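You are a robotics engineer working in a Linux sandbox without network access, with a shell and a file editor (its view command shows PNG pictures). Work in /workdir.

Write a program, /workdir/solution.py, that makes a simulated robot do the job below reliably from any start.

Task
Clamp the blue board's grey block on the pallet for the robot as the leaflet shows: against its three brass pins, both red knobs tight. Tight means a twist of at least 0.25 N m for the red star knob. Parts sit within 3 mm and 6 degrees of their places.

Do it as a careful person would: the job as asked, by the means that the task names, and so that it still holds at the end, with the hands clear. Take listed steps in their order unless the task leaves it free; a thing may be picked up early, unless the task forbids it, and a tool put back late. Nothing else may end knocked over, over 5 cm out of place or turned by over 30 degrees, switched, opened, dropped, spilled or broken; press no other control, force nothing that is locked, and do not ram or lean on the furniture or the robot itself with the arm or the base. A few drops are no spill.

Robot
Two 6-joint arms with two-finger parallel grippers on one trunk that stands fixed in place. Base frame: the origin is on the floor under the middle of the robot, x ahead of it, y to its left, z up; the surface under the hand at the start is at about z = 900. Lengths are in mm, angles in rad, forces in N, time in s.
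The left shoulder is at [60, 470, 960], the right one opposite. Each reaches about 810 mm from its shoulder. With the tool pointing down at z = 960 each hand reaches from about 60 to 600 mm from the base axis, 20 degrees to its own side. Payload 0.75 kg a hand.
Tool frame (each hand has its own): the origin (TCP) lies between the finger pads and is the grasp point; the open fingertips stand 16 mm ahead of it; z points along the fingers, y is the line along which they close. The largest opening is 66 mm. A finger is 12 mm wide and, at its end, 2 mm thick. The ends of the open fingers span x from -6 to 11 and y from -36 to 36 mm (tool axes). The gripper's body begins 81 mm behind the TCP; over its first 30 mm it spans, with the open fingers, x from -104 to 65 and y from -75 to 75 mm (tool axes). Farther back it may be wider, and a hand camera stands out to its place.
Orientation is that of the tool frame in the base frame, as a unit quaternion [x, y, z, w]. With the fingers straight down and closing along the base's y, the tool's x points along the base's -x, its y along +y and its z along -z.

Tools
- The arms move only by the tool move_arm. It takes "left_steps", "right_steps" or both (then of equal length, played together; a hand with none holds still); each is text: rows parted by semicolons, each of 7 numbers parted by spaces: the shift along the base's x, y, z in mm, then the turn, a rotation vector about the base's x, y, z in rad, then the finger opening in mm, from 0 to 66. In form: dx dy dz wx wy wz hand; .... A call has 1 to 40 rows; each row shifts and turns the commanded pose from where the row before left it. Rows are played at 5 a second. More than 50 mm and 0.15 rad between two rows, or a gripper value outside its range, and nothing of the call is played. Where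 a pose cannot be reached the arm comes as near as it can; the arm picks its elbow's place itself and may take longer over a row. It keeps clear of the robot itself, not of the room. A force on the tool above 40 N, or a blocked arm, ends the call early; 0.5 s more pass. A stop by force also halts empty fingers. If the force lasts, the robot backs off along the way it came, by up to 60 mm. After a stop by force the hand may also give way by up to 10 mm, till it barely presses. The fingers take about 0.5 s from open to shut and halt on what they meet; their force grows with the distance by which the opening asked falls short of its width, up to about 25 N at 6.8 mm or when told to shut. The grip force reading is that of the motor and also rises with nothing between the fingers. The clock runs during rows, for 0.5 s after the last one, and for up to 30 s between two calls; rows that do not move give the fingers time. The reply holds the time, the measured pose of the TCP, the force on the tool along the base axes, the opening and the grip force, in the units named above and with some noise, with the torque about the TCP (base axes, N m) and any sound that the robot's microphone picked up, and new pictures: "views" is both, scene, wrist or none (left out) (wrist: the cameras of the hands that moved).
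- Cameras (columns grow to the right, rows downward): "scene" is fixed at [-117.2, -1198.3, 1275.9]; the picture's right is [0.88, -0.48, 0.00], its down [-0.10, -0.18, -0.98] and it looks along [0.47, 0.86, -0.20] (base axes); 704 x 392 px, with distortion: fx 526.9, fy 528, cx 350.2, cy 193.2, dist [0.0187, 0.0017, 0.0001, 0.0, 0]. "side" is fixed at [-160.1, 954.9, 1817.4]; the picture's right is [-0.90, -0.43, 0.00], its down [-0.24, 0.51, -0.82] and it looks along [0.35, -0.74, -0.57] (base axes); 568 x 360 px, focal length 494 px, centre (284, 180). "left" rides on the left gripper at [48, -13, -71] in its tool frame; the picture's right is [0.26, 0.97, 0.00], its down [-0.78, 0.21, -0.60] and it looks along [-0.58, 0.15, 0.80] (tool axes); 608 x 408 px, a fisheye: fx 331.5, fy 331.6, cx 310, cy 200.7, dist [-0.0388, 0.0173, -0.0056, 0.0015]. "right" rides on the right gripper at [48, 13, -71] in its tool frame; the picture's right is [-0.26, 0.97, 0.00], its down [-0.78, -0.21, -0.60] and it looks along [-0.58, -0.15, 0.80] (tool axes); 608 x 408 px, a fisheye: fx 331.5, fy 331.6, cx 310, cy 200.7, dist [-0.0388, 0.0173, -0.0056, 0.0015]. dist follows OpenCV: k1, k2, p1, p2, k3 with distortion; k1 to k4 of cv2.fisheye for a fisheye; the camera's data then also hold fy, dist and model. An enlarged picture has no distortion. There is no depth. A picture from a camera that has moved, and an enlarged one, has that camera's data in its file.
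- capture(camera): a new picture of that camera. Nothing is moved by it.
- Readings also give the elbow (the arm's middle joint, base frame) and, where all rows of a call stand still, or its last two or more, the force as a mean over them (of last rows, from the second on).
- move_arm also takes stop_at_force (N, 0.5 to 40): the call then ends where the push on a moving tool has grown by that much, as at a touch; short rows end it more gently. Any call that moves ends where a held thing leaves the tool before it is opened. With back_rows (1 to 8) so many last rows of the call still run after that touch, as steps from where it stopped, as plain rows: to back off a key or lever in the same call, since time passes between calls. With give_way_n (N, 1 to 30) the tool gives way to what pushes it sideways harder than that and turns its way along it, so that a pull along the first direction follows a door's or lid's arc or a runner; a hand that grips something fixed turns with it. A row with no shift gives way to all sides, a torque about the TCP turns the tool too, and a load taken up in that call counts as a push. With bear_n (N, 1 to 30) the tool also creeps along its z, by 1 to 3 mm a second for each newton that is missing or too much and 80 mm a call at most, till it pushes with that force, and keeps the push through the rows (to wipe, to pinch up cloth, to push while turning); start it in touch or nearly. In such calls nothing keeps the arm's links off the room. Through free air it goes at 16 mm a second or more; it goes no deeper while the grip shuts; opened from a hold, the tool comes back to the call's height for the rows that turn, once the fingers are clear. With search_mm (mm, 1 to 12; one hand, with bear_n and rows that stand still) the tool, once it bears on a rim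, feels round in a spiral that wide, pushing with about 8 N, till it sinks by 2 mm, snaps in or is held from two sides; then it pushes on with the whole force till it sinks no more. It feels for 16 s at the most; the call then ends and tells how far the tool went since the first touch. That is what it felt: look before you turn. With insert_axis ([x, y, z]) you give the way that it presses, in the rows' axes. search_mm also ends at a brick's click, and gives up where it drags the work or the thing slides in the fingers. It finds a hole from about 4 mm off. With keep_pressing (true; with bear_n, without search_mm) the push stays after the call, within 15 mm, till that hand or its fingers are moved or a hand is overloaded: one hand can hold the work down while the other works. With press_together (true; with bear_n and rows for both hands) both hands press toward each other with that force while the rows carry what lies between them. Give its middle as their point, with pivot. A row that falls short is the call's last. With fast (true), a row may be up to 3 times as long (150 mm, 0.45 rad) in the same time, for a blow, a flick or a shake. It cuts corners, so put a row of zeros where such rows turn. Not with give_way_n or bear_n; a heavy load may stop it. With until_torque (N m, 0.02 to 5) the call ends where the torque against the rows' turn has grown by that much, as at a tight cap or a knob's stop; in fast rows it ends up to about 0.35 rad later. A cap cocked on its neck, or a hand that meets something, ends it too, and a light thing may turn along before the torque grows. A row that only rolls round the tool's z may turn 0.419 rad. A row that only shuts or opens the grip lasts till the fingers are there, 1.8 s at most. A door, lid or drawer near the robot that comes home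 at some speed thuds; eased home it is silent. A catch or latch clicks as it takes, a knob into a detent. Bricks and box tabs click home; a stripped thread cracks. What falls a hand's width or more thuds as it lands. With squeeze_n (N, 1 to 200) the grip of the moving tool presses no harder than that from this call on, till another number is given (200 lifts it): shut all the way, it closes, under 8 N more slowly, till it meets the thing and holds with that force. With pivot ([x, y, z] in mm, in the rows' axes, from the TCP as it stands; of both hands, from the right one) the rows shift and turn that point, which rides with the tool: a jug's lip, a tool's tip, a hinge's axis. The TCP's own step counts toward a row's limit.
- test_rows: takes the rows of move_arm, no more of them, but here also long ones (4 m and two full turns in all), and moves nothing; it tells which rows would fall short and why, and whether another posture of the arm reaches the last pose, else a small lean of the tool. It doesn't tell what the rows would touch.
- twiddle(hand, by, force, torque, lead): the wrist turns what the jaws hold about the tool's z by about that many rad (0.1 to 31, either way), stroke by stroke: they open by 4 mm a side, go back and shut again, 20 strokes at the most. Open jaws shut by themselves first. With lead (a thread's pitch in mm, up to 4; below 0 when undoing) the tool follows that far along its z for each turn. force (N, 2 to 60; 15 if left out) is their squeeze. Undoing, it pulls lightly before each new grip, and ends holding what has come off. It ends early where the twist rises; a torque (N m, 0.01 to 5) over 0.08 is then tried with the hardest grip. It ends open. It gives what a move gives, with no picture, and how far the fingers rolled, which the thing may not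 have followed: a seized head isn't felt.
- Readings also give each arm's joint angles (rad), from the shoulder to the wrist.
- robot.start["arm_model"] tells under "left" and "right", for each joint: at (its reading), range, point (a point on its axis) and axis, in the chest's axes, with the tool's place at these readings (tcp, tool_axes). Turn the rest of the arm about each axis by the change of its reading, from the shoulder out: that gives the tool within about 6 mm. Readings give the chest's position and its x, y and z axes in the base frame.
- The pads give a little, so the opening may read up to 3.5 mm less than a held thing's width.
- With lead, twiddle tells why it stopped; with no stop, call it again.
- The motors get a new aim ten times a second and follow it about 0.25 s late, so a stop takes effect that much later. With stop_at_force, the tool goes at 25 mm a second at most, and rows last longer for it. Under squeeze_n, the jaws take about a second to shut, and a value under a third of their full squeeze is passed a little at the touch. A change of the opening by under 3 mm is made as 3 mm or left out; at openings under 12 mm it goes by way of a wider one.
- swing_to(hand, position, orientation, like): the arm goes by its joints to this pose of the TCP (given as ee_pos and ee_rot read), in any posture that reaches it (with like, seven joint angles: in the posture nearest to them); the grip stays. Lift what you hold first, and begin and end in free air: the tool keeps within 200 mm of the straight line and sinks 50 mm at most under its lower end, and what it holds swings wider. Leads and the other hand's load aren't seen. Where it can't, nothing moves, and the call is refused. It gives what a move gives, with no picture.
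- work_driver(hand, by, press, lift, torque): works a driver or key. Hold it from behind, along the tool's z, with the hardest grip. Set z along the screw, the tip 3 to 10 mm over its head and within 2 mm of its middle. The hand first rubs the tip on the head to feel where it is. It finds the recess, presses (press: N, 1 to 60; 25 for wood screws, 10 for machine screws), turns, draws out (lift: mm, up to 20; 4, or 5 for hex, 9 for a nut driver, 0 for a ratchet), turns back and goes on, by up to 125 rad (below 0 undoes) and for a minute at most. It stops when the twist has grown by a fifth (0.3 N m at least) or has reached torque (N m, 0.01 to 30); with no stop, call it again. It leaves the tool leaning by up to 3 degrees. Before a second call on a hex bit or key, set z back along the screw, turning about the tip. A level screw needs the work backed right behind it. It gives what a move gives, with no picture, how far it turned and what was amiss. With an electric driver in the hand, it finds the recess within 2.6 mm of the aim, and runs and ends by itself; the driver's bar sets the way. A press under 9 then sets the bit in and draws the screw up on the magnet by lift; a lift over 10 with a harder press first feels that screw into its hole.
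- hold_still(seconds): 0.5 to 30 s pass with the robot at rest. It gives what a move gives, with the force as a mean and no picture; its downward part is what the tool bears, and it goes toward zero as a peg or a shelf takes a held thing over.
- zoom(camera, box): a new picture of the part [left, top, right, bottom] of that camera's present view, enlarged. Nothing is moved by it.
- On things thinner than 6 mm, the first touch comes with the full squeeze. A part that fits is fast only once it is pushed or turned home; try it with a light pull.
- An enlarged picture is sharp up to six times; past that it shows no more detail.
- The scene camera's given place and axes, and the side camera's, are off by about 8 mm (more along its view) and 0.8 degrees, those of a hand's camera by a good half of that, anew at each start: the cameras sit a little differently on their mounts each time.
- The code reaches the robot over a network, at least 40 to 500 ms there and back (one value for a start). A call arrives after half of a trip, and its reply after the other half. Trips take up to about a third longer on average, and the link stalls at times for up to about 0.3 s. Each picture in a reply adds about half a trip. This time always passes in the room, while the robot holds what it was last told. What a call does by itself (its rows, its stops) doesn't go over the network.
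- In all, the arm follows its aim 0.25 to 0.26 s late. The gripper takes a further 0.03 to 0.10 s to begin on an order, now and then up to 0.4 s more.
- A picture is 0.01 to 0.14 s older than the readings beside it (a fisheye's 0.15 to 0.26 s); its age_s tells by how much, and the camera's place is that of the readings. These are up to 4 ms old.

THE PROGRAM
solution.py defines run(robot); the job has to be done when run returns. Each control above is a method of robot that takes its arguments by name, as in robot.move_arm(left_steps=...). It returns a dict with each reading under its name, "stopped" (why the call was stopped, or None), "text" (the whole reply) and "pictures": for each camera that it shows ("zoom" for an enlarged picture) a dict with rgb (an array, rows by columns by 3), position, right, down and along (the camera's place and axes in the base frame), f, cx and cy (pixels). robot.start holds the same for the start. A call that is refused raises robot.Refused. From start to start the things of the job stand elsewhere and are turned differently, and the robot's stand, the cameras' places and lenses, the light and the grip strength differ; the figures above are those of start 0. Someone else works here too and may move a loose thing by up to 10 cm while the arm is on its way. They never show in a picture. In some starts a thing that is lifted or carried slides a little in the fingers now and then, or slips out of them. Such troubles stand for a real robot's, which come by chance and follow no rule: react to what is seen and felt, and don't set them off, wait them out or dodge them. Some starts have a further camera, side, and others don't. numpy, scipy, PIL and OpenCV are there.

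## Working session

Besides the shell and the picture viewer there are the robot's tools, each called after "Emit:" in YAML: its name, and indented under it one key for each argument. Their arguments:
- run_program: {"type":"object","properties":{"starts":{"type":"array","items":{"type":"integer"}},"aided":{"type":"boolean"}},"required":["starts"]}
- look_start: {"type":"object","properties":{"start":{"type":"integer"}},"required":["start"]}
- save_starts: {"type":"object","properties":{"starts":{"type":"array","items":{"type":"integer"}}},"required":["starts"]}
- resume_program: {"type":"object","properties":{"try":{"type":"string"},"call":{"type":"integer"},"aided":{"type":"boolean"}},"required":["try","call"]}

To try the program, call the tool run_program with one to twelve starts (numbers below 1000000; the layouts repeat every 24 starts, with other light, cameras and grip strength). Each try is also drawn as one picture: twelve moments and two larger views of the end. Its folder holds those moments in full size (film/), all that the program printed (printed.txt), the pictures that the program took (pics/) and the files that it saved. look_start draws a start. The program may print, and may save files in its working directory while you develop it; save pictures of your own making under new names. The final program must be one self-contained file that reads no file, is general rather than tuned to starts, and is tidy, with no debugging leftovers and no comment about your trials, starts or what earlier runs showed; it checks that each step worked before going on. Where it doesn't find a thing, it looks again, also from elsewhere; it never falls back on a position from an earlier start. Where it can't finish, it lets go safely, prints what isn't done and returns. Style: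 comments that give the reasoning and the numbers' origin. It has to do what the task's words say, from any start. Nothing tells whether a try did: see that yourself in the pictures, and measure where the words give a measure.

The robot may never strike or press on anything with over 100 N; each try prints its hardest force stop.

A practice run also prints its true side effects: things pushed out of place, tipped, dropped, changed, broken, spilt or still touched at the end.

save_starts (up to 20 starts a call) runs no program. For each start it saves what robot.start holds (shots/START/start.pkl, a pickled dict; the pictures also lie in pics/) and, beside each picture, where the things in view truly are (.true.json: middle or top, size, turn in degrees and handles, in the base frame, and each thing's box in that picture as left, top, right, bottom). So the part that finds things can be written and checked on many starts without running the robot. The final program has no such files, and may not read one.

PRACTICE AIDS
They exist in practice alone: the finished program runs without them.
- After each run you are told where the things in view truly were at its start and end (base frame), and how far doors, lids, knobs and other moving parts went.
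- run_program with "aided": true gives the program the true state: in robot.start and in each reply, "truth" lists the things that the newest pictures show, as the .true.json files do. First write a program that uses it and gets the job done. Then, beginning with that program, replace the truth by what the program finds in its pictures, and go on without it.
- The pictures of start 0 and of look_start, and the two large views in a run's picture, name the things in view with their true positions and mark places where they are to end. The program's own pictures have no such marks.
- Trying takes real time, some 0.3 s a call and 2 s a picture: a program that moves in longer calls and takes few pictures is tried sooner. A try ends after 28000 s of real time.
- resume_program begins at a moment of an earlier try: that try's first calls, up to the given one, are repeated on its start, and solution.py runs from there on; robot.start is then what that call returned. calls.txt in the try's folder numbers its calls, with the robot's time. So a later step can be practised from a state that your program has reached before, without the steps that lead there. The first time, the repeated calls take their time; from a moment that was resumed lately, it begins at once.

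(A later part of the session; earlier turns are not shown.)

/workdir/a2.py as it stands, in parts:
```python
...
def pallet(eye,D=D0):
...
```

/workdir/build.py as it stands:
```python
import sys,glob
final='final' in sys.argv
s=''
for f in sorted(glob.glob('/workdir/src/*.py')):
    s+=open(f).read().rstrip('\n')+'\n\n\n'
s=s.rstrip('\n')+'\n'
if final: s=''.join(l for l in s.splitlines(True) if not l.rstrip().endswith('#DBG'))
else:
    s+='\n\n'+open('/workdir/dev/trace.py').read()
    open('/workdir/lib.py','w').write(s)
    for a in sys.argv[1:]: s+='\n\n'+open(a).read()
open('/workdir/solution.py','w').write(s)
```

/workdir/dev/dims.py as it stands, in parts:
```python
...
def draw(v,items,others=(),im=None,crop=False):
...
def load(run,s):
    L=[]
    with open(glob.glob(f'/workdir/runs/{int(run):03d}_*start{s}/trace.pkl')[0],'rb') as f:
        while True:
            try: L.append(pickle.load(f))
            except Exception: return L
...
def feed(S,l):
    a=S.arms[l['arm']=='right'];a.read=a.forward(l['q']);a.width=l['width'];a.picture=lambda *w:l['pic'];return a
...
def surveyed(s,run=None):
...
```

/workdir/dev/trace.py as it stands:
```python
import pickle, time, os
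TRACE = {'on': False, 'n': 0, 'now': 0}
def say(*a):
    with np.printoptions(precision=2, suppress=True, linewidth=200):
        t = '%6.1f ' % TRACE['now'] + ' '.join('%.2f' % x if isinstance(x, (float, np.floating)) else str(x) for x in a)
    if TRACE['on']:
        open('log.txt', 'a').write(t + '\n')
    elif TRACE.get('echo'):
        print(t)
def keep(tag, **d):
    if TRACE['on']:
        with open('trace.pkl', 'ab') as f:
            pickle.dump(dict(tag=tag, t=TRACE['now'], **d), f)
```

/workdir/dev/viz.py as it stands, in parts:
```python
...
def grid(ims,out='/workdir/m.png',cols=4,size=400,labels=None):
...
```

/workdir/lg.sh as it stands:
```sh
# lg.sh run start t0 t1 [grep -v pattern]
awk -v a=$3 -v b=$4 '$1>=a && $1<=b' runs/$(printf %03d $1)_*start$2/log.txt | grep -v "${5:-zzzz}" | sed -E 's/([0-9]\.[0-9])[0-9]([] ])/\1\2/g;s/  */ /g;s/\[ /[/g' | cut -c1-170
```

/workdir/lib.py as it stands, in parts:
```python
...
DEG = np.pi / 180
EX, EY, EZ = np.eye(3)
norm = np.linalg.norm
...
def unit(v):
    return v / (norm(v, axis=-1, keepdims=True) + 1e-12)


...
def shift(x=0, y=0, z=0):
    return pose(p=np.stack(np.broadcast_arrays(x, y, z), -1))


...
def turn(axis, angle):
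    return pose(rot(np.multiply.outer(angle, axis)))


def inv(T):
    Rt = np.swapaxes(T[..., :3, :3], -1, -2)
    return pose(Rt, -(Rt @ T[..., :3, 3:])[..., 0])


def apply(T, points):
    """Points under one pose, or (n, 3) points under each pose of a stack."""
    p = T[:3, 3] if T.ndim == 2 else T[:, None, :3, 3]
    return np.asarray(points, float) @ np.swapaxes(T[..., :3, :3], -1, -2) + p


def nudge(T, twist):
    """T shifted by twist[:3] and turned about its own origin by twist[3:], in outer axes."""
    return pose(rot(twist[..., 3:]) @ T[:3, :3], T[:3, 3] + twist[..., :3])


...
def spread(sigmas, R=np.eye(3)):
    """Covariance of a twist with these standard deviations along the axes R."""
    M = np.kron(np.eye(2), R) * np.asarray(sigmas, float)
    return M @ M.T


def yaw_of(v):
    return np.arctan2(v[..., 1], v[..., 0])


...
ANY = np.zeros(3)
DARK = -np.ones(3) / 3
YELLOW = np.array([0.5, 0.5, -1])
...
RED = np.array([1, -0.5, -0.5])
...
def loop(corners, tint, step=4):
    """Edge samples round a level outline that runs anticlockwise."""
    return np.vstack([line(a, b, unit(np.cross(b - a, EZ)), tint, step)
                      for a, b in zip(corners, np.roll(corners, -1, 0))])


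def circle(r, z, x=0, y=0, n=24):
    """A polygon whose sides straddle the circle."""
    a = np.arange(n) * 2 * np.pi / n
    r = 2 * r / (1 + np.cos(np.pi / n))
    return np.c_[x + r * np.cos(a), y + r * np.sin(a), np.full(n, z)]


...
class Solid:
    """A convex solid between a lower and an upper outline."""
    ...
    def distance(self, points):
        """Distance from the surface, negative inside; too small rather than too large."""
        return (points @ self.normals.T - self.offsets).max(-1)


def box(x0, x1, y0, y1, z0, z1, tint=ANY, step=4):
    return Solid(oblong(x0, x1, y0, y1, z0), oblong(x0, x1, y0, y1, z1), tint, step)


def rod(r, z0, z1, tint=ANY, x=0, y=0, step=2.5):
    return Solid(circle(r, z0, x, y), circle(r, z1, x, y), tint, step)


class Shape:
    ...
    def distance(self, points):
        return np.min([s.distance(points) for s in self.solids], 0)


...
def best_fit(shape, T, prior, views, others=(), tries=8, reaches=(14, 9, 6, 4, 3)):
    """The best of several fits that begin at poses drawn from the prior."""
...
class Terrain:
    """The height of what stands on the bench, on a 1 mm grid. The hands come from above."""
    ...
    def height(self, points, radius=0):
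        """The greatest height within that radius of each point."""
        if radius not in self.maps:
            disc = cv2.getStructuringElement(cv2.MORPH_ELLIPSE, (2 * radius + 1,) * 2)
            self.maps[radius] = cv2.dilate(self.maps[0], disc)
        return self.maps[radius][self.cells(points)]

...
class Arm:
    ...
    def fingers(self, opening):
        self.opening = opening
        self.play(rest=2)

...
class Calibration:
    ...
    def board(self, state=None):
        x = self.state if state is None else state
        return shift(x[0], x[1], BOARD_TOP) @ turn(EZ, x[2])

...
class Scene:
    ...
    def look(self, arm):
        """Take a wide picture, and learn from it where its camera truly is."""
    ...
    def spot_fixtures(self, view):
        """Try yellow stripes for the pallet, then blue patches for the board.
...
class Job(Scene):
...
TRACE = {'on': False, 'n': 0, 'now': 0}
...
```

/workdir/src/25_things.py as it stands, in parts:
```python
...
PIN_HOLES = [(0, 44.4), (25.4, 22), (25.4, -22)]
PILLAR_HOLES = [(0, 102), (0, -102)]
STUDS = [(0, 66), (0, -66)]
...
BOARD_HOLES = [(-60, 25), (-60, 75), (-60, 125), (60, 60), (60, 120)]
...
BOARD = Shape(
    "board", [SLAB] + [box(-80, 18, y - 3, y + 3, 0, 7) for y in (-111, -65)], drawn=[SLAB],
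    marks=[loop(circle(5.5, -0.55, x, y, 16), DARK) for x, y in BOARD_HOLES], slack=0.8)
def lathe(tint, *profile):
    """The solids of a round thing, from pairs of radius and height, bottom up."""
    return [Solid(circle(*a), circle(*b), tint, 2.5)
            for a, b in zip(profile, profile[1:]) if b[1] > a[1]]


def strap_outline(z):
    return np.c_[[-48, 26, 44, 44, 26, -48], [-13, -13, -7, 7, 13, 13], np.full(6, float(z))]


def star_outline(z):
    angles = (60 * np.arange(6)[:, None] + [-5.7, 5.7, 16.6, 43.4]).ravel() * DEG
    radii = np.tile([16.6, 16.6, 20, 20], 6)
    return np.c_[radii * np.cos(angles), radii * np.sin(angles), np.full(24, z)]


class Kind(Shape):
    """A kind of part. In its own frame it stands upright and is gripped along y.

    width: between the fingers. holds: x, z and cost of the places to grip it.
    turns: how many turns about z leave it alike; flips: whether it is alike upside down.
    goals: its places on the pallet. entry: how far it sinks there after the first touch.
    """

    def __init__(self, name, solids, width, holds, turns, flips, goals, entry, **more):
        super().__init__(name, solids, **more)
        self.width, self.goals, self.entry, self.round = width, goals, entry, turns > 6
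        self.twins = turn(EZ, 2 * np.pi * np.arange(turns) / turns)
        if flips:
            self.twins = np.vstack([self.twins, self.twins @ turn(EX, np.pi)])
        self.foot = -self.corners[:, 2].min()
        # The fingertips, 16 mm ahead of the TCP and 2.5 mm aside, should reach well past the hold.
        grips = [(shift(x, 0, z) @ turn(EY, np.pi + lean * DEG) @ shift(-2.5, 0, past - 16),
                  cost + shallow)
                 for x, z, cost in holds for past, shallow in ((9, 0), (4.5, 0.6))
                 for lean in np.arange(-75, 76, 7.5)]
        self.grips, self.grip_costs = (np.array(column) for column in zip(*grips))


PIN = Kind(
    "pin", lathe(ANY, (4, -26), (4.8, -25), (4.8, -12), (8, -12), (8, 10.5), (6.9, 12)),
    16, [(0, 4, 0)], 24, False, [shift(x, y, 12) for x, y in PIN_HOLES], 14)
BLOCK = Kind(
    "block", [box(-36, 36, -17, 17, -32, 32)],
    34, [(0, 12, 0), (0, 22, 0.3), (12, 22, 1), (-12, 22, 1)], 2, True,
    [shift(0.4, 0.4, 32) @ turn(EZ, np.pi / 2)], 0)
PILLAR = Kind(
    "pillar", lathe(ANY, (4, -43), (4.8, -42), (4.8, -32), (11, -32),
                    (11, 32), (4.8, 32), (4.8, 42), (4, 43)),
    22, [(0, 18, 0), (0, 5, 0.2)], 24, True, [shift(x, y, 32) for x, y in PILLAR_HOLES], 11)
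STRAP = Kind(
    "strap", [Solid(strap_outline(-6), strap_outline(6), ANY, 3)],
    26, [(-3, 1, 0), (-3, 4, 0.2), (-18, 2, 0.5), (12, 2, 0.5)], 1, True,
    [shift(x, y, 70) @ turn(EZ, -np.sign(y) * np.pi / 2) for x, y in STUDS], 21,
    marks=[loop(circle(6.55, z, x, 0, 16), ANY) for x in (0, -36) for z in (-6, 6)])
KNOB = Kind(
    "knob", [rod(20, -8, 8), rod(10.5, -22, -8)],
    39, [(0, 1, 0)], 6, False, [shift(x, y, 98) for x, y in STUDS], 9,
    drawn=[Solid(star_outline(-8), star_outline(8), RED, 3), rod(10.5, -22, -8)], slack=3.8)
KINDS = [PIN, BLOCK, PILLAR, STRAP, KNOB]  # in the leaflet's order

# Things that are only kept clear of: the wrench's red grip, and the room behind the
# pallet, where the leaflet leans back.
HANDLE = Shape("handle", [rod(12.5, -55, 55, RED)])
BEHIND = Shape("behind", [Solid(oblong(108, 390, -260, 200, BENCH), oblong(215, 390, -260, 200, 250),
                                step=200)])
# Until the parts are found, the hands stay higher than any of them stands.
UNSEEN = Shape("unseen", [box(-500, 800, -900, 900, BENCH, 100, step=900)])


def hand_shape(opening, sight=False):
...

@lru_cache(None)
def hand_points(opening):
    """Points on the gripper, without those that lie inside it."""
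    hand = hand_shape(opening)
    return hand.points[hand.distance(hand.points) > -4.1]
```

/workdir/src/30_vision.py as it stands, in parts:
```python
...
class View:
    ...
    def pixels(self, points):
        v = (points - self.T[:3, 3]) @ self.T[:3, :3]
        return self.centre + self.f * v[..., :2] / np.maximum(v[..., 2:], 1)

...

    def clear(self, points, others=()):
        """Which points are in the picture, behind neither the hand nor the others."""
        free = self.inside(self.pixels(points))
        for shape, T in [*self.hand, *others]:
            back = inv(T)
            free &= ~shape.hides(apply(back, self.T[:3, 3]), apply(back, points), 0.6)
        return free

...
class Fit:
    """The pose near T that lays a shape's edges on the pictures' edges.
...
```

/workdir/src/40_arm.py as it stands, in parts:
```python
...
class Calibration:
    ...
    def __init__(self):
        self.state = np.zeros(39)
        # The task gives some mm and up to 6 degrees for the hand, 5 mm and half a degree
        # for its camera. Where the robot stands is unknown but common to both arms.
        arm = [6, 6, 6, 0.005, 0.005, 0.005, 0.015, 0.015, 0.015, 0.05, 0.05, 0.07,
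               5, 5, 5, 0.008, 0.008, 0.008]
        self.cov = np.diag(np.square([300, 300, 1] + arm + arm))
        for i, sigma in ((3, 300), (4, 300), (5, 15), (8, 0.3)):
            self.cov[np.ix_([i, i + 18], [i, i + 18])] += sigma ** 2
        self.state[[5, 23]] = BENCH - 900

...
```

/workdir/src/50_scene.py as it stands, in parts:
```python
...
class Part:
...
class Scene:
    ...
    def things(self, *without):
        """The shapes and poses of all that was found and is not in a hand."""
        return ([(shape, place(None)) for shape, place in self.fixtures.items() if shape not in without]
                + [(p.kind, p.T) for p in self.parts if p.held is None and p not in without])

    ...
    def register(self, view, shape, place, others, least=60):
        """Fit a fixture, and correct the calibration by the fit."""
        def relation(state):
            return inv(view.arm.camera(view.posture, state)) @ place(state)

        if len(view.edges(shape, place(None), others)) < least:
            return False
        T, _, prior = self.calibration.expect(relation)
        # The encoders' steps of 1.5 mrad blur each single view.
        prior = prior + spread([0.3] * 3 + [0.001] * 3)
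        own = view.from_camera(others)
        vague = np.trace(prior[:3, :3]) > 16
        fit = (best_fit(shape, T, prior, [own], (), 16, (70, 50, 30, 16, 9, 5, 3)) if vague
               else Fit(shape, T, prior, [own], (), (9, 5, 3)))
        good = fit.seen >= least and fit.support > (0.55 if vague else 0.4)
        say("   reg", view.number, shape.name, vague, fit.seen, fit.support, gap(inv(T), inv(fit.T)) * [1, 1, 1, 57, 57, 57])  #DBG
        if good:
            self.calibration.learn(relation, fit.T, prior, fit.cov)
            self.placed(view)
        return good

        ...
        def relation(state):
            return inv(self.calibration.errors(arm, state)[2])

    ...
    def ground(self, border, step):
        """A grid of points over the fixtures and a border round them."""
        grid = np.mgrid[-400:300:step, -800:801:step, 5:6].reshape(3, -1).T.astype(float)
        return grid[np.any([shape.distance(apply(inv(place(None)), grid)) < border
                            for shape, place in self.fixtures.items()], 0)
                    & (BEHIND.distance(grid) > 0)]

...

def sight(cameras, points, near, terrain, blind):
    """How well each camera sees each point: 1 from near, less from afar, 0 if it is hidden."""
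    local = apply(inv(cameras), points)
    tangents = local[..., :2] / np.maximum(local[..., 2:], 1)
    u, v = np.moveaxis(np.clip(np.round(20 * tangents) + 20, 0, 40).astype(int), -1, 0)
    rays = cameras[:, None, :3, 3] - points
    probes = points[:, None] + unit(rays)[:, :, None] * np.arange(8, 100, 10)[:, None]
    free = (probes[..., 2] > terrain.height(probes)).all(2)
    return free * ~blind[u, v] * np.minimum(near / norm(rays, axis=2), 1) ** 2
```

View /workdir/m.png

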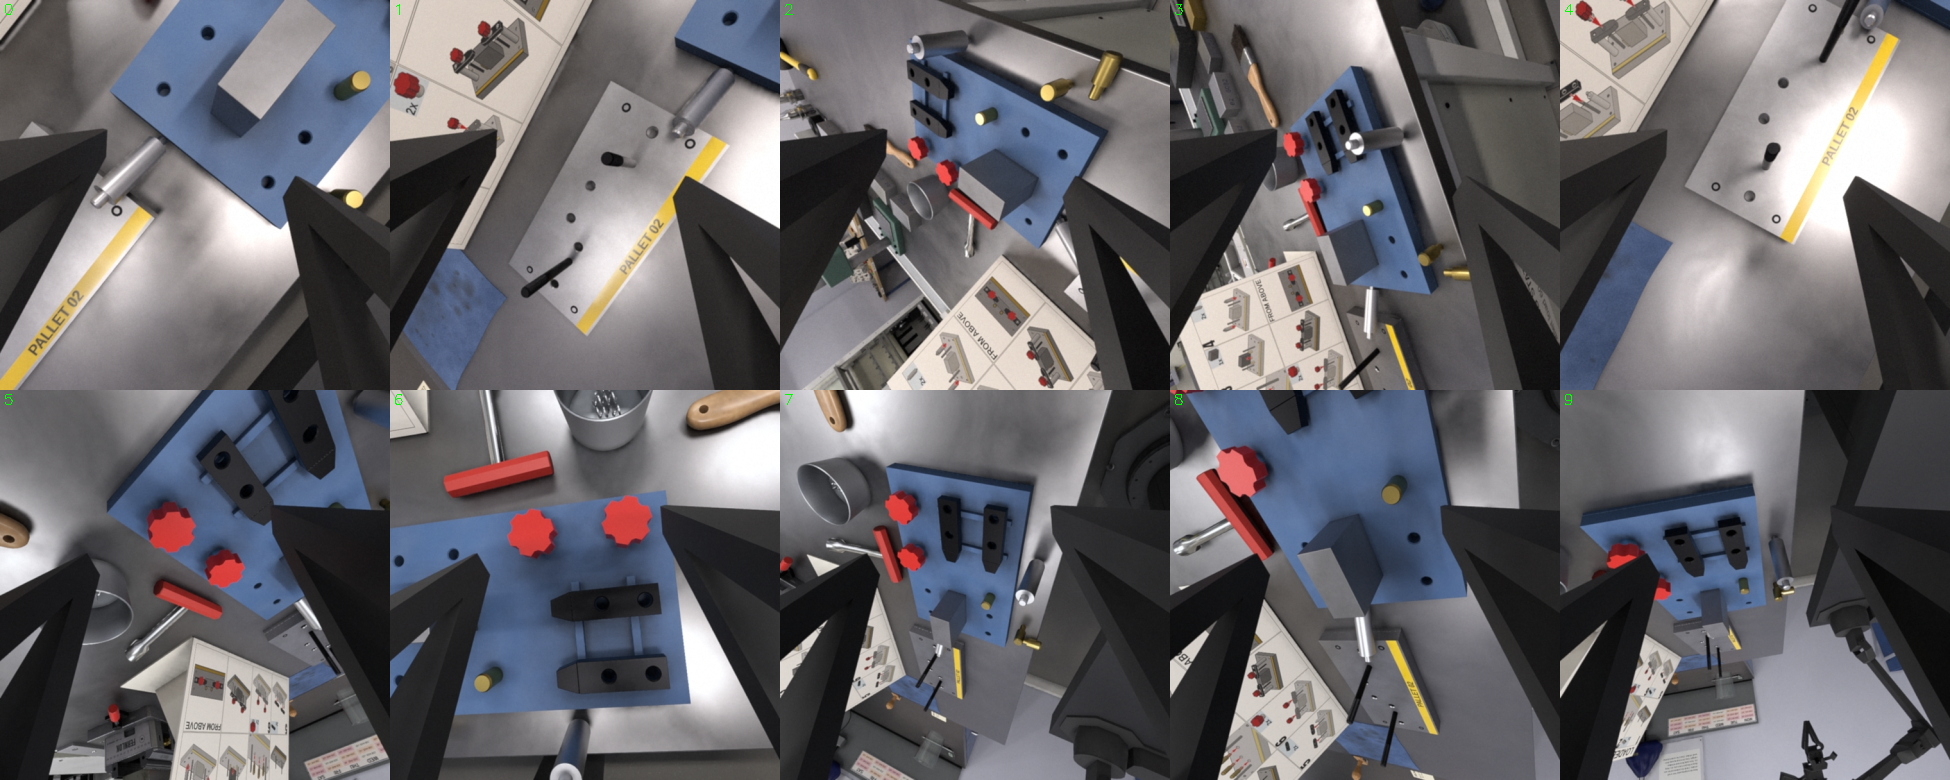

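```bash
cd /workdir && python3 - <<'EOF'
s=open('src/25_things.py').read()
a=s.index('class Kind(Shape)'); b=s.index("        # The fingertips, 16")
s=s[:a]+'''class Loose(Shape):
    """A thing that may lie anywhere, any way up.

    turns: how many turns about z leave it alike; flips: whether it is alike upside down.
    colour: a tint, and the least share of it that the thing shows in any light.
    """

    def __init__(self, name, solids, turns, flips, colour=(ANY, 0), **more):
        super().__init__(name, solids, **more)
        self.colour, self.round, self.foot = colour, turns > 6, -self.corners[:, 2].min()
        self.twins = turn(EZ, 2 * np.pi * np.arange(turns) / turns)
        if flips:
            self.twins = np.vstack([self.twins, self.twins @ turn(EX, np.pi)])


class Kind(Loose):
    """A kind of part. In its own frame it stands upright and is gripped along y.

    width: between the fingers. holds: x, z and cost of the places to grip it.
    goals: its places on the pallet. entry: how far it sinks there after the first touch.
    """

    def __init__(self, name, solids, width, holds, goals, entry, **more):
        super().__init__(name, solids, **more)
        self.width, self.goals, self.entry = width, goals, entry
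'''+s[b:]
a=s.index('PIN = Kind('); b=s.index('BEHIND = ')
s=s[:a]+'''PIN = Kind(
    "pin", lathe(ANY, (4, -26), (4.8, -25), (4.8, -12), (8, -12), (8, 10.5), (6.9, 12)),
    width=16, holds=[(0, 4, 0)], turns=24, flips=False, colour=(YELLOW, 0.1),
    goals=[shift(x, y, 12) for x, y in PIN_HOLES], entry=14)
BLOCK = Kind(
    "block", [box(-36, 36, -17, 17, -32, 32)],
    width=34, holds=[(0, 12, 0), (0, 22, 0.3), (12, 22, 1), (-12, 22, 1)], turns=2, flips=True,
    goals=[shift(0.4, 0.4, 32) @ turn(EZ, np.pi / 2)], entry=0)
PILLAR = Kind(
    "pillar", lathe(ANY, (4, -43), (4.8, -42), (4.8, -32), (11, -32),
                    (11, 32), (4.8, 32), (4.8, 42), (4, 43)),
    width=22, holds=[(0, 18, 0), (0, 5, 0.2)], turns=24, flips=True,
    goals=[shift(x, y, 32) for x, y in PILLAR_HOLES], entry=11)
STRAP = Kind(
    "strap", [Solid(strap_outline(-6), strap_outline(6), ANY, 3)],
    marks=[loop(circle(6.55, z, x, 0, 16), ANY) for x in (0, -36) for z in (-6, 6)],
    width=26, holds=[(-3, 1, 0), (-3, 4, 0.2), (-18, 2, 0.5), (12, 2, 0.5)],
    turns=1, flips=True, colour=(DARK, -0.76),
    goals=[shift(x, y, 70) @ turn(EZ, -np.sign(y) * np.pi / 2) for x, y in STUDS], entry=21)
KNOB = Kind(
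    "knob", [rod(20, -8, 8), rod(10.5, -22, -8)],
    drawn=[Solid(star_outline(-8), star_outline(8), RED, 3), rod(10.5, -22, -8)], slack=3.8,
    width=39, holds=[(0, 1, 0)], turns=6, flips=False, colour=(RED, 0.3),
    goals=[shift(x, y, 98) for x, y in STUDS], entry=9)
KINDS = [PIN, BLOCK, PILLAR, STRAP, KNOB]  # in the leaflet's order

# Things that are only kept clear of: the wrench's red grip, the swarf tin, and the room
# behind the pallet, where the leaflet leans back.
HANDLE = Loose("handle", [rod(12.5, -55, 55, RED)], 24, True, (RED, 0.3))
TIN = Loose("tin", [rod(45, -25, 25, step=6)], 24, True)
'''+s[b:]
open('src/25_things.py','w').write(s)
s=open('src/50_scene.py').read()
a=s.index('def sight('); sight=s[a:]; s=s[:a]
open('src/50_scene.py','w').write(s)
open('src/37_search.py','w').write('''# ---------------------------------------------------------------- finding loose things

'''+sight+'''

@lru_cache(None)
def stances(thing):
    """The ways for a thing to lie, 15 degrees of yaw apart.

    Each has a line of points under it, its turns as it tips along that line, and for
    each turn the height of its underside over those points.
    """
    found, xs = [], np.arange(-55, 56, 5)
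    skin = np.vstack([thing.corners] + [solid.samples[:, :3] for solid in thing.solids])
    for base in np.eye(4), turn(EX, np.pi), turn(EY, np.pi / 2), turn(EX, np.pi / 2):
        tipped = turn(EY, np.arange(-42, 43, 7) * DEG) @ base
        points = apply(tipped, skin)[:, None]
        underside = np.where(np.abs(points[..., 0] - xs[:, None]) <= 2.5, points[..., 2], np.inf).min(2)
        for yaw in turn(EZ, np.arange(0, 360, 15) * DEG):
            twins = yaw @ base @ thing.twins
            if all(np.abs(twins - turns[6]).max((1, 2)).min() > 0.01 for _, turns, _ in found):
                found.append((np.outer(xs, yaw[:3, 0]), yaw @ tipped, underside))
    return found


def resting_poses(thing, spots, terrain):
    """For each stance, the poses over those spots in which tipping either way lifts the thing."""
    for below, turns, underside in stances(thing):
        z = (terrain.height(spots[:, None] + below)[:, None] - underside).max(2)
        spot, tip = np.nonzero((z[:, 1:-1] < z[:, :-2]) & (z[:, 1:-1] < z[:, 2:]))
        yield shift(*spots[spot, :2].T, z[spot, tip + 1]) @ turns[tip + 1]


@lru_cache(None)
def aspects(thing):
    """28 edge samples of a thing (place, tangent) for each 15 degrees of latitude and longitude."""
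    table = np.zeros((13, 24, 56, 3), np.float32)
    for down, around in np.ndindex(13, 24):
        samples = thing.edges(apply(turn(EZ, 15 * around * DEG) @ turn(EY, 15 * down * DEG), 280 * EZ))
        table[down, around] = samples[np.arange(28) * len(samples) // 28, :6].reshape(56, 3)
    return table


class EdgeMap:
    """For 12 directions, each pixel's distance from an edge that no known thing explains."""

    def __init__(self, view, known):
        self.view = view
        slopes = np.array([cv2.Sobel(view.image, cv2.CV_32F, *way) for way in ((1, 0), (0, 1))])
        channel = (slopes ** 2).sum(0).argmax(2)[None, ..., None]
        dx, dy = np.take_along_axis(slopes, channel, 3)[..., 0] * np.sqrt(150 / (view.image.mean(2) + 40))
        edges = cv2.Canny(dx.astype(np.int16), dy.astype(np.int16), 16, 30, L2gradient=True)
        for shape, T in known:
            samples = view.edges(shape, T, [thing for thing in known if thing[1] is not T])
            ends = [view.pixels(apply(T, samples[:, :3] + way * samples[:, 3:6])) for way in (-3, 3)]
            cv2.polylines(edges, list(np.stack(ends, 1).round().astype(np.int32)), False, 0, 3)
        heading = np.arctan2(dx, -dy)
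        self.distances = np.array([
            cv2.distanceTransform(255 - edges * (np.cos(2 * (heading - k * np.pi / 12)) > 0.75), cv2.DIST_L2, 3)
            for k in range(12)])
        self.distances[:, [0, -1]] = self.distances[:, :, [0, -1]] = 99

    def score(self, thing, poses, slack):
        """For each pose, the share of the thing's outline that has an edge within slack mm."""
        own = (inv(self.view.T) @ poses).astype(np.float32)
        eyes = unit(inv(own)[:, :3, 3])
        down, around = np.round(np.array([np.arccos(eyes[:, 2]), yaw_of(eyes)]) * 12 / np.pi).astype(int)
        samples = aspects(thing)[down, around % 24] @ own[:, :3, :3].swapaxes(1, 2)
        (x, y, z), (dx, dy, dz) = (samples[:, ::2] + own[:, None, :3, 3]).T, samples[:, 1::2].T
        k = np.round(np.arctan2(dy * z - y * dz, dx * z - x * dz) * (12 / np.pi)).astype(int) % 12
        scale = self.view.f / np.maximum(z, 1)
        u, v = (np.clip(offset * scale + float(centre + 0.5), 0, size - 1).astype(int)
                for offset, centre, size in zip((x, y), self.view.centre, self.view.size))
        return np.maximum(1 - self.distances[k, v, u] / (1 + slack * scale), 0).mean(0)


def candidates(thing, spots, views, known, holes=(), count=8):
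    """Fits of a thing that rests over one of the spots or stands in a hole, the best first."""
    terrain, maps = Terrain(known), [EdgeMap(view, known) for view in views]
    tint, least = thing.colour

    def score(poses, slack):
        middles = poses[:, :3, 3]
        weights = np.array([view.open(middles) * np.minimum(250 / norm(middles - view.T[:3, 3], axis=1), 1) ** 2
                            for view in views])
        if tint.any():
            shares = np.array([view.share(middles, tint) for view in views])
            weights *= (weights * (shares - least)).sum(0) > 0
        total = np.zeros(len(poses))
        for edge_map, weight, shown in zip(maps, weights, weights > 0.25):
            total[shown] += weight[shown] * edge_map.score(thing, poses[shown], slack)
        # A single view cannot tell near from far, so it counts for less than several.
        return total / ((weights * (weights > 0.25)).sum(0) + 0.5)

    batches = [*resting_poses(thing, spots, terrain), np.reshape(holes, (-1, 4, 4))]
    poses, scores = np.vstack(batches), np.concatenate([score(batch, 6) for batch in batches])
    random, fits = np.random.default_rng(0), []
    while len(fits) < 3 * count and scores.max(initial=0) > 0.15:
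        T = poses[scores.argmax()]
        near = np.flatnonzero(norm(poses[:, :3, 3] - T[:3, 3], axis=1) < 9)
        alike = np.einsum("aij,bij->ab", poses[near, :3, :3], (T @ thing.twins)[:, :3, :3]).max(1) > 2.7
        scores[near[alike]] = 0
        for size in 1, 0.7, 0.5, 0.3:
            twists = size * random.normal(size=(120, 6)) * [2.5, 2.5, 0.7, 0, 0, 0.08]
            if 0.02 < abs(T[2, 2]) < 0.999:
                twists[:, 2:5] = size * random.normal(size=(120, 3)) * [2, 0.07, 0.07]
            tries = np.vstack([[T], nudge(T, twists)])
            marks = score(tries, 4 * size)
            T = tries[marks.argmax()]
        fits.append((marks.max(), T))
    fits = [Fit(thing, T, resting_doubt(thing, T, 1.5), views, known, (5, 3, 3))
            for _, T in sorted(fits, key=lambda fit: -fit[0])[:count]]
    return sorted(fits, key=lambda fit: -fit.merit)


def resting_doubt(thing, T, sideways):
    """The covariance of a resting thing's pose: what it rests on fixes its height and tilt."""
    flat = np.abs(T[2, :3]).max() > 0.999 and not (thing.round and abs(T[2, 2]) < 0.9)
    tip = 0.01 if flat else 0.04
    cov = spread([1, 1, 1, tip, tip, 0.001 if thing.round else 0.04], T[:3, :3] if thing.round else np.eye(3))
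    cov[:3, :3] = np.diag(np.square([sideways, sideways, 0.5 if flat else 1]))
    return cov
''')
s=open('src/30_vision.py').read()
s=s.replace('''    def clear(self, points''','''    def open(self, points):
        """A quick test of many points: which are in the picture and not behind a finger."""
        tangents = (self.pixels(points) - self.centre) / self.f
        return ~self.arm.blind[tuple(np.clip(np.round(20 * tangents) + 20, 0, 40).astype(int).T)]

    def share(self, points, tint):
        """How strong a tint is at those points, against their brightness."""
        u, v = np.clip(self.pixels(points), 0, self.size - 1).astype(int).T
        return self.image[v, u] @ tint / (self.image[v, u].mean(1) + 30)

    def clear(self, points''')
open('src/30_vision.py','w').write(s)
EOF
python3 build.py; cat > a16.py <<'EOF'
from dev.dims import *
for s in map(int,sys.argv[1:]):
    S,V,tr=surveyed(s);t0=time.time();o=[]
    B=S.calibration.board();spots=S.ground(65,4);spots=spots[BOARD.distance(apply(inv(B),spots))<70]
    extra=[]
    for k in (KNOB,STRAP,BLOCK,HANDLE,PIN,PILLAR):
        n=len(getattr(k,'goals',[0]))
        holes=[B@shift(*h,k.foot-k.entry) for h in BOARD_HOLES] if k in(PIN,PILLAR) else []
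        F=candidates(k,spots,V,S.things(),holes);acc=[];txt=k.name+':'
        for f in F:
            if all(k.distance(apply(inv(f.T)@p.T,p.kind.points)).min()>-2 for p in S.parts) :
                e=min([norm(p.T[:3,3]-f.T[:3,3]) for p in tr if p.kind is k],default=0)
                if len(acc)<n: acc.append(f);S.parts.append(Part(k,f.T));txt+=f' {f.merit:.2f}/{e:.0f}'
                else: txt+=f' ({f.merit:.2f})';break
        o.append(txt)
    print(s,*o,round(time.time()-t0),flush=True)
EOF
export OMP_NUM_THREADS=1 OPENBLAS_NUM_THREADS=1; python3 a16.py 10 0 1 2 3 4 & python3 a16.py 5 6 7 8 9 11; wait
```

```text
10 knob: 0.42/1 0.34/1 strap: 0.63/1 0.63/1 (0.58) block: 0.72/0 (0.72) handle: 0.38/0 (0.32) pin: 0.61/0 0.56/1 0.36/1 (0.18) pillar: 0.54/1 0.53/1 (0.53) 33
5 knob: 0.37/0 0.37/1 strap: 0.57/1 0.56/1 (0.56) block: 0.67/0 (0.67) handle: 0.36/0 (0.35) pin: 0.61/1 0.52/1 0.52/1 (0.51) pillar: 0.59/1 0.59/0 (0.58) 35
6 knob: 0.54/1 0.52/1 strap: 0.65/0 0.64/0 (0.62) block: 0.71/2 (0.71) handle: 0.38/0 (0.38) pin: 0.67/1 0.52/1 0.43/1 (0.37) pillar: 0.63/0 0.62/1 (0.60) 35
0 knob: 0.39/2 0.39/1 (0.08) strap: 0.59/2 0.59/2 (0.47) block: 0.59/0 (0.59) handle: 0.33/0 (0.18) pin: 0.60/1 0.59/1 0.57/2 (0.25) pillar: 0.57/1 0.57/1 (0.57) 40
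7 knob: 0.50/1 0.42/2 strap: 0.53/1 0.53/1 (0.53) block: 0.72/1 (0.71) handle: 0.36/0 (0.36) pin: 0.55/1 0.50/1 0.47/1 (0.45) pillar: 0.54/1 0.48/3 33
1 knob: 0.48/0 0.46/0 strap: 0.58/1 0.58/1 (0.58) block: 0.72/0 (0.72) handle: 0.36/0 pin: 0.61/1 0.59/1 0.53/1 (0.36) pillar: 0.62/1 0.52/1 (0.27) 33
8 knob: 0.48/1 0.48/1 (0.38) strap: 0.55/1 0.55/1 (0.50) block: 0.66/1 (0.65) handle: 0.36/0 (0.36) pin: 0.56/1 0.54/0 0.53/2 (0.34) pillar: 0.48/1 0.47/1 (0.47) 33
2 knob: 0.51/1 0.48/1 strap: 0.67/1 0.67/1 (0.67) block: 0.77/0 (0.77) handle: 0.34/0 (0.21) pin: 0.64/0 0.63/0 0.63/0 (0.60) pillar: 0.65/1 0.63/0 (0.63) 35
9 knob: strap: 0.17/309 0.16/186 (0.16) block: 0.15/447 (0.15) handle: 0.03/0 pin: 0.09/380 0.05/391 pillar: 0.10/237 0.10/335 (0.07) 19
3 knob: 0.52/0 0.51/1 (0.51) strap: 0.63/0 0.63/0 (0.57) block: 0.73/0 (0.72) handle: 0.39/0 (0.31) pin: 0.63/0 0.61/0 0.60/1 (0.34) pillar: 0.51/1 0.26/214 (0.18) 36
11 knob: 0.38/0 0.35/1 strap: 0.55/0 0.55/0 (0.54) block: 0.67/0 (0.67) handle: 0.38/0 (0.38) pin: 0.58/1 0.57/1 0.56/1 (0.32) pillar: 0.59/2 0.58/3 (0.56) 35
4 knob: 0.47/0 0.44/0 strap: 0.66/0 0.66/0 (0.61) block: 0.70/0 (0.70) handle: 0.35/0 (0.22) pin: 0.68/1 0.66/0 0.61/0 (0.35) pillar: 0.64/1 0.63/1 (0.61) 31
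```

```bash
cd /workdir && bash lg.sh 12 9 0 85 | grep -v "False" | head -20; python3 - <<'EOF'
from dev.dims import *
S,V,tr=surveyed(9);print(S.calibration.state[:3])
ims=[draw(v,S.things()) for v in V[::3]]
S,V,tr=surveyed(3)
for p in tr:
    if p.kind is PILLAR:
        f=best_fit(p.kind,p.T,resting_doubt(p.kind,p.T,1.5),V,S.things());print(p.T[:3,3],f.merit,f.seen)
p=[p for p in tr if p.kind is PILLAR][1]
W=sorted(V,key=lambda v:-len(v.edges(PILLAR,p.T,S.things())))[:2]
ims+=[draw(v,[(PILLAR,p.T)],S.things(),crop=True) for v in W]
p=[p for p in tr if p.kind is KNOB][1];f=best_fit(p.kind,p.T,resting_doubt(p.kind,p.T,1.5),V,S.things())
W=sorted(V,key=lambda v:-len(v.edges(KNOB,p.T,S.things()))/norm(v.T[:3,3]-p.T[:3,3]))[:2]
ims+=[draw(v,[(KNOB,f.T)],S.things(),crop=True) for v in W]
grid(ims,cols=4,size=330)
EOF
```

```text
 7.8 reg 1 pallet True 362 0.8 [33.0 -7.1 -9.6 -1.3 3.1 -0.8]
 7.8 reg 1 board True 182 0.3 [-49.8 71.6 1.0 0.3 0.3 4.2]
 13.9 reg 2 pallet True 400 0.7 [-26.4 26.8 5.9 2.1 -2.8 1.9]
 13.9 reg 2 board True 318 0.5 [-23.5 367.5 -47.7 -6.0 3.5 4.8]
 19.8 reg 3 pallet True 232 0.7 [27.2 -1.9 23.6 3.8 -0.5 -3.5]
 25.6 reg 4 pallet True 345 0.8 [10.6 1.8 4.6 -0.5 -0.9 -0.2]
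 25.6 reg 4 board True 268 0.0 [2.7 -14.9 0.1 -0.0 -0. 0.2]
 30.1 reg 5 pallet True 402 0.8 [0.1 0.7 4.9 0.3 -0.3 0.1]
 30.1 reg 5 board True 282 0.0 [-0.7 14.7 -0.1 0.0 0.0 0.0]
 35.2 reg 6 board True 282 0.0 [1.7 -2.3 0.0 -0.0 -0.0 0.4]
 39.2 reg 7 board True 320 0.1 [27.3 -77.4 0.9 -0.1 -0.1 0.1]
 39.2 fingers left 360 0.9 [-1.8 -0.8 -0.5 0.4 -0.1 0.5 ] [1.2 1.4 2.1]
 51.1 reg 8 board True 155 0.0 [-26.2 -31.3 -4.4 -2.6 5.4 -4.0]
 55.5 reg 9 board True 154 0.1 [113.0 -5.5 -81.6 7.1 7.5 0.4 ]
 59.8 reg 10 pallet True 178 0.4 [-2.3 -5.0 -4.2 1.1 1. 0.7]
 59.8 reg 10 board True 294 0.1 [-35.8 -116.8 -67.6 11.3 6.4 -2.4]
 66.3 reg 11 board True 229 0.1 [-10.0 -91.0 -12.8 6.8 4.1 1.8]
 70.7 reg 12 board True 192 0.1 [11.2 23.3 -5.3 -0.3 -0.7 -0.7 ]
 70.7 fingers right 390 0.9 [-2.3 -1.6 10.8 0.1 -0.1 -0.1] [5.0 5.0 5. ]
 70.7 POSE [0.5 0.7 0.6 -0. 1.0 0. ]
[ -89.94 -679.07   -0.01]
[ -79. -137.  -13.] 0.4945612393213058 1048
[  68. -252.  -13.] 0.5326857293600081 960
```

View /workdir/m.png

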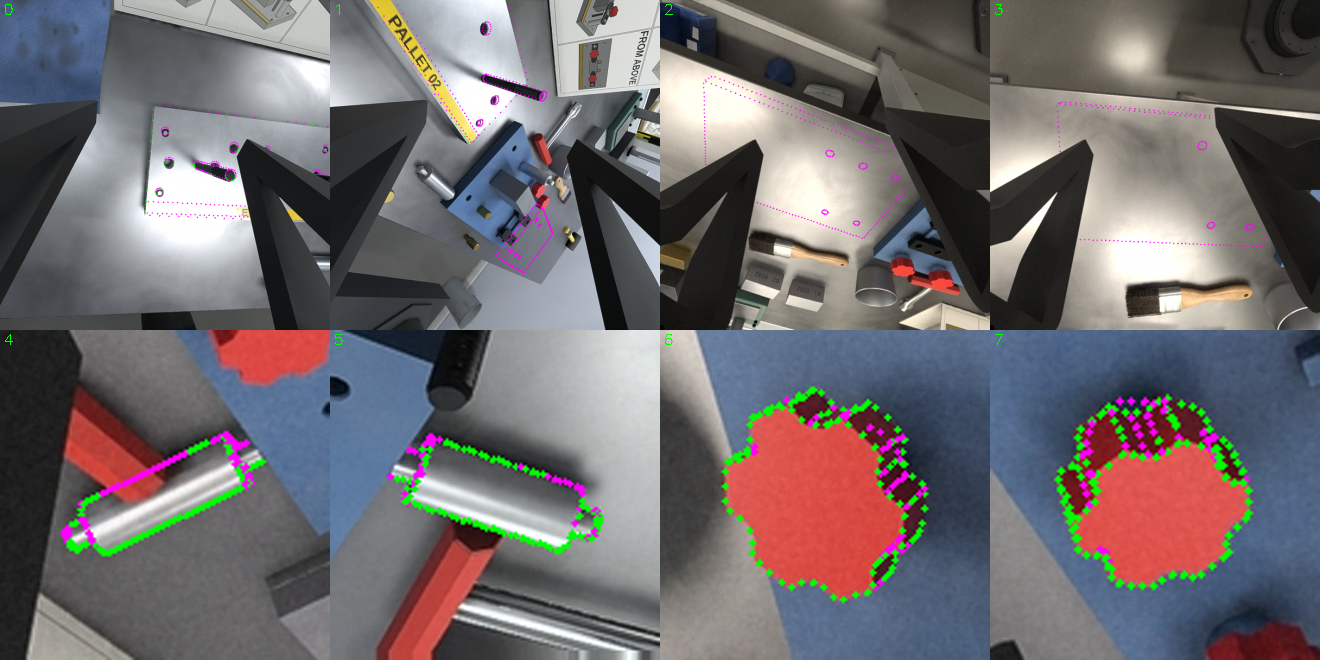

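```bash
cd /workdir && cat > a17.py <<'EOF'
from dev.dims import *
import lib
TRACE['echo']=True
L=load(sys.argv[1],sys.argv[2]);S=Job(FR(L[0]['start']));ims=[]
bf=lib.best_fit
def spy(shape,T,prior,views,*a):
    f=bf(shape,T,prior,views,*a)
    if shape is BOARD: ims.extend([draw(views[0],[(shape,T)]),draw(views[0],[(shape,f.T)])])
    return f
lib.best_fit=spy
for l in [l for l in L if l['tag']=='view'][:int(sys.argv[3])]:
    v=S.look(feed(S,l))
    if BOARD not in S.fixtures: S.spot_fixtures(v)
    print(S.calibration.state[:3])
grid(ims[:4],cols=4,size=300)
EOF
python3 a17.py 12 9 2
```

```text
   0.0    reg 1 pallet True 362 0.83 [33.01 -7.17 -9.65 -1.37  3.19 -0.84]
   0.0    reg 1 board True 182 0.39 [-49.89  71.66   1.04   0.35   0.3    4.29]
[ -57.6  -285.44    0.08]
   0.0    reg 2 pallet True 400 0.75 [-26.4   26.87   5.98   2.1   -2.87   1.93]
   0.0    reg 2 board True 318 0.56 [-23.53 367.53 -47.77  -6.09   3.5    4.86]
[ -94.86 -679.     -0.02]
```

View /workdir/m.png

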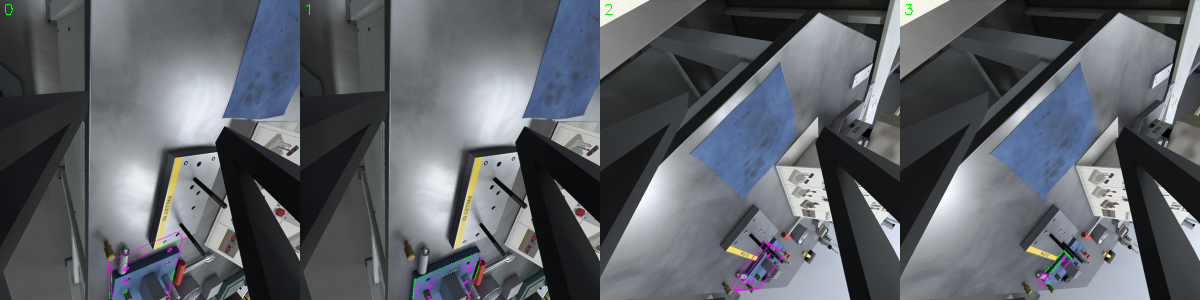

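```bash
cd /workdir && python3 - <<'EOF'
s=open('src/40_arm.py').read()
s=s.replace("[300, 300, 1] + arm","[40, 40, 0.25] + arm")
open('src/40_arm.py','w').write(s)
s=open('src/50_scene.py').read()
s=s.replace("""        if len(view.edges(shape, place(None), others)) < least:
            return False
""","""        # From afar the view is so flat that wrong fits look good too.
        if norm(relation(None)[:3, 3]) > 520 or len(view.edges(shape, place(None), others)) < least:
            return False
""")
open('src/50_scene.py','w').write(s)
EOF
python3 build.py; python3 - <<'EOF'
from dev.dims import *
S,V,tr=surveyed(3);S.parts=[p for p in tr if p.kind is not PILLAR]
spots=np.mgrid[40:170:4,-480:-220:4,0:1].reshape(3,-1).T*1.
ims=[]
for k in HANDLE,TIN,PILLAR:
    F=candidates(k,spots,V,S.things());print([(round(f.merit,2),f.T[:3,3].round(),f.T[:3,2]) for f in F[:2]]);f=F[0]
    W=sorted(V,key=lambda v:-len(v.edges(k,f.T,S.things()))/norm(v.T[:3,3]-f.T[:3,3]))[:2]
    ims+=[draw(v,[(k,f.T)],S.things(),crop=True) for v in W];S.parts.append(Part(k,f.T))
grid(ims,cols=6,size=270)
EOF
```

```text
[(np.float64(0.39), array([  75., -327.,  -13.]), array([-0.07,  1.  , -0.01])), (np.float64(0.39), array([  74., -327.,  -13.]), array([-0.07,  1.  , -0.01]))]
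[(np.float64(0.46), array([ 130., -441.,    1.]), array([ 0., -0.,  1.])), (np.float64(0.21), array([ 112., -291.,   20.]), array([-0.09,  1.  ,  0.02]))]
[(np.float64(0.47), array([  68., -253.,  -13.]), array([ 1.  ,  0.04, -0.  ])), (np.float64(0.23), array([ 159., -323.,  -12.]), array([1.  , 0.08, 0.  ]))]
```

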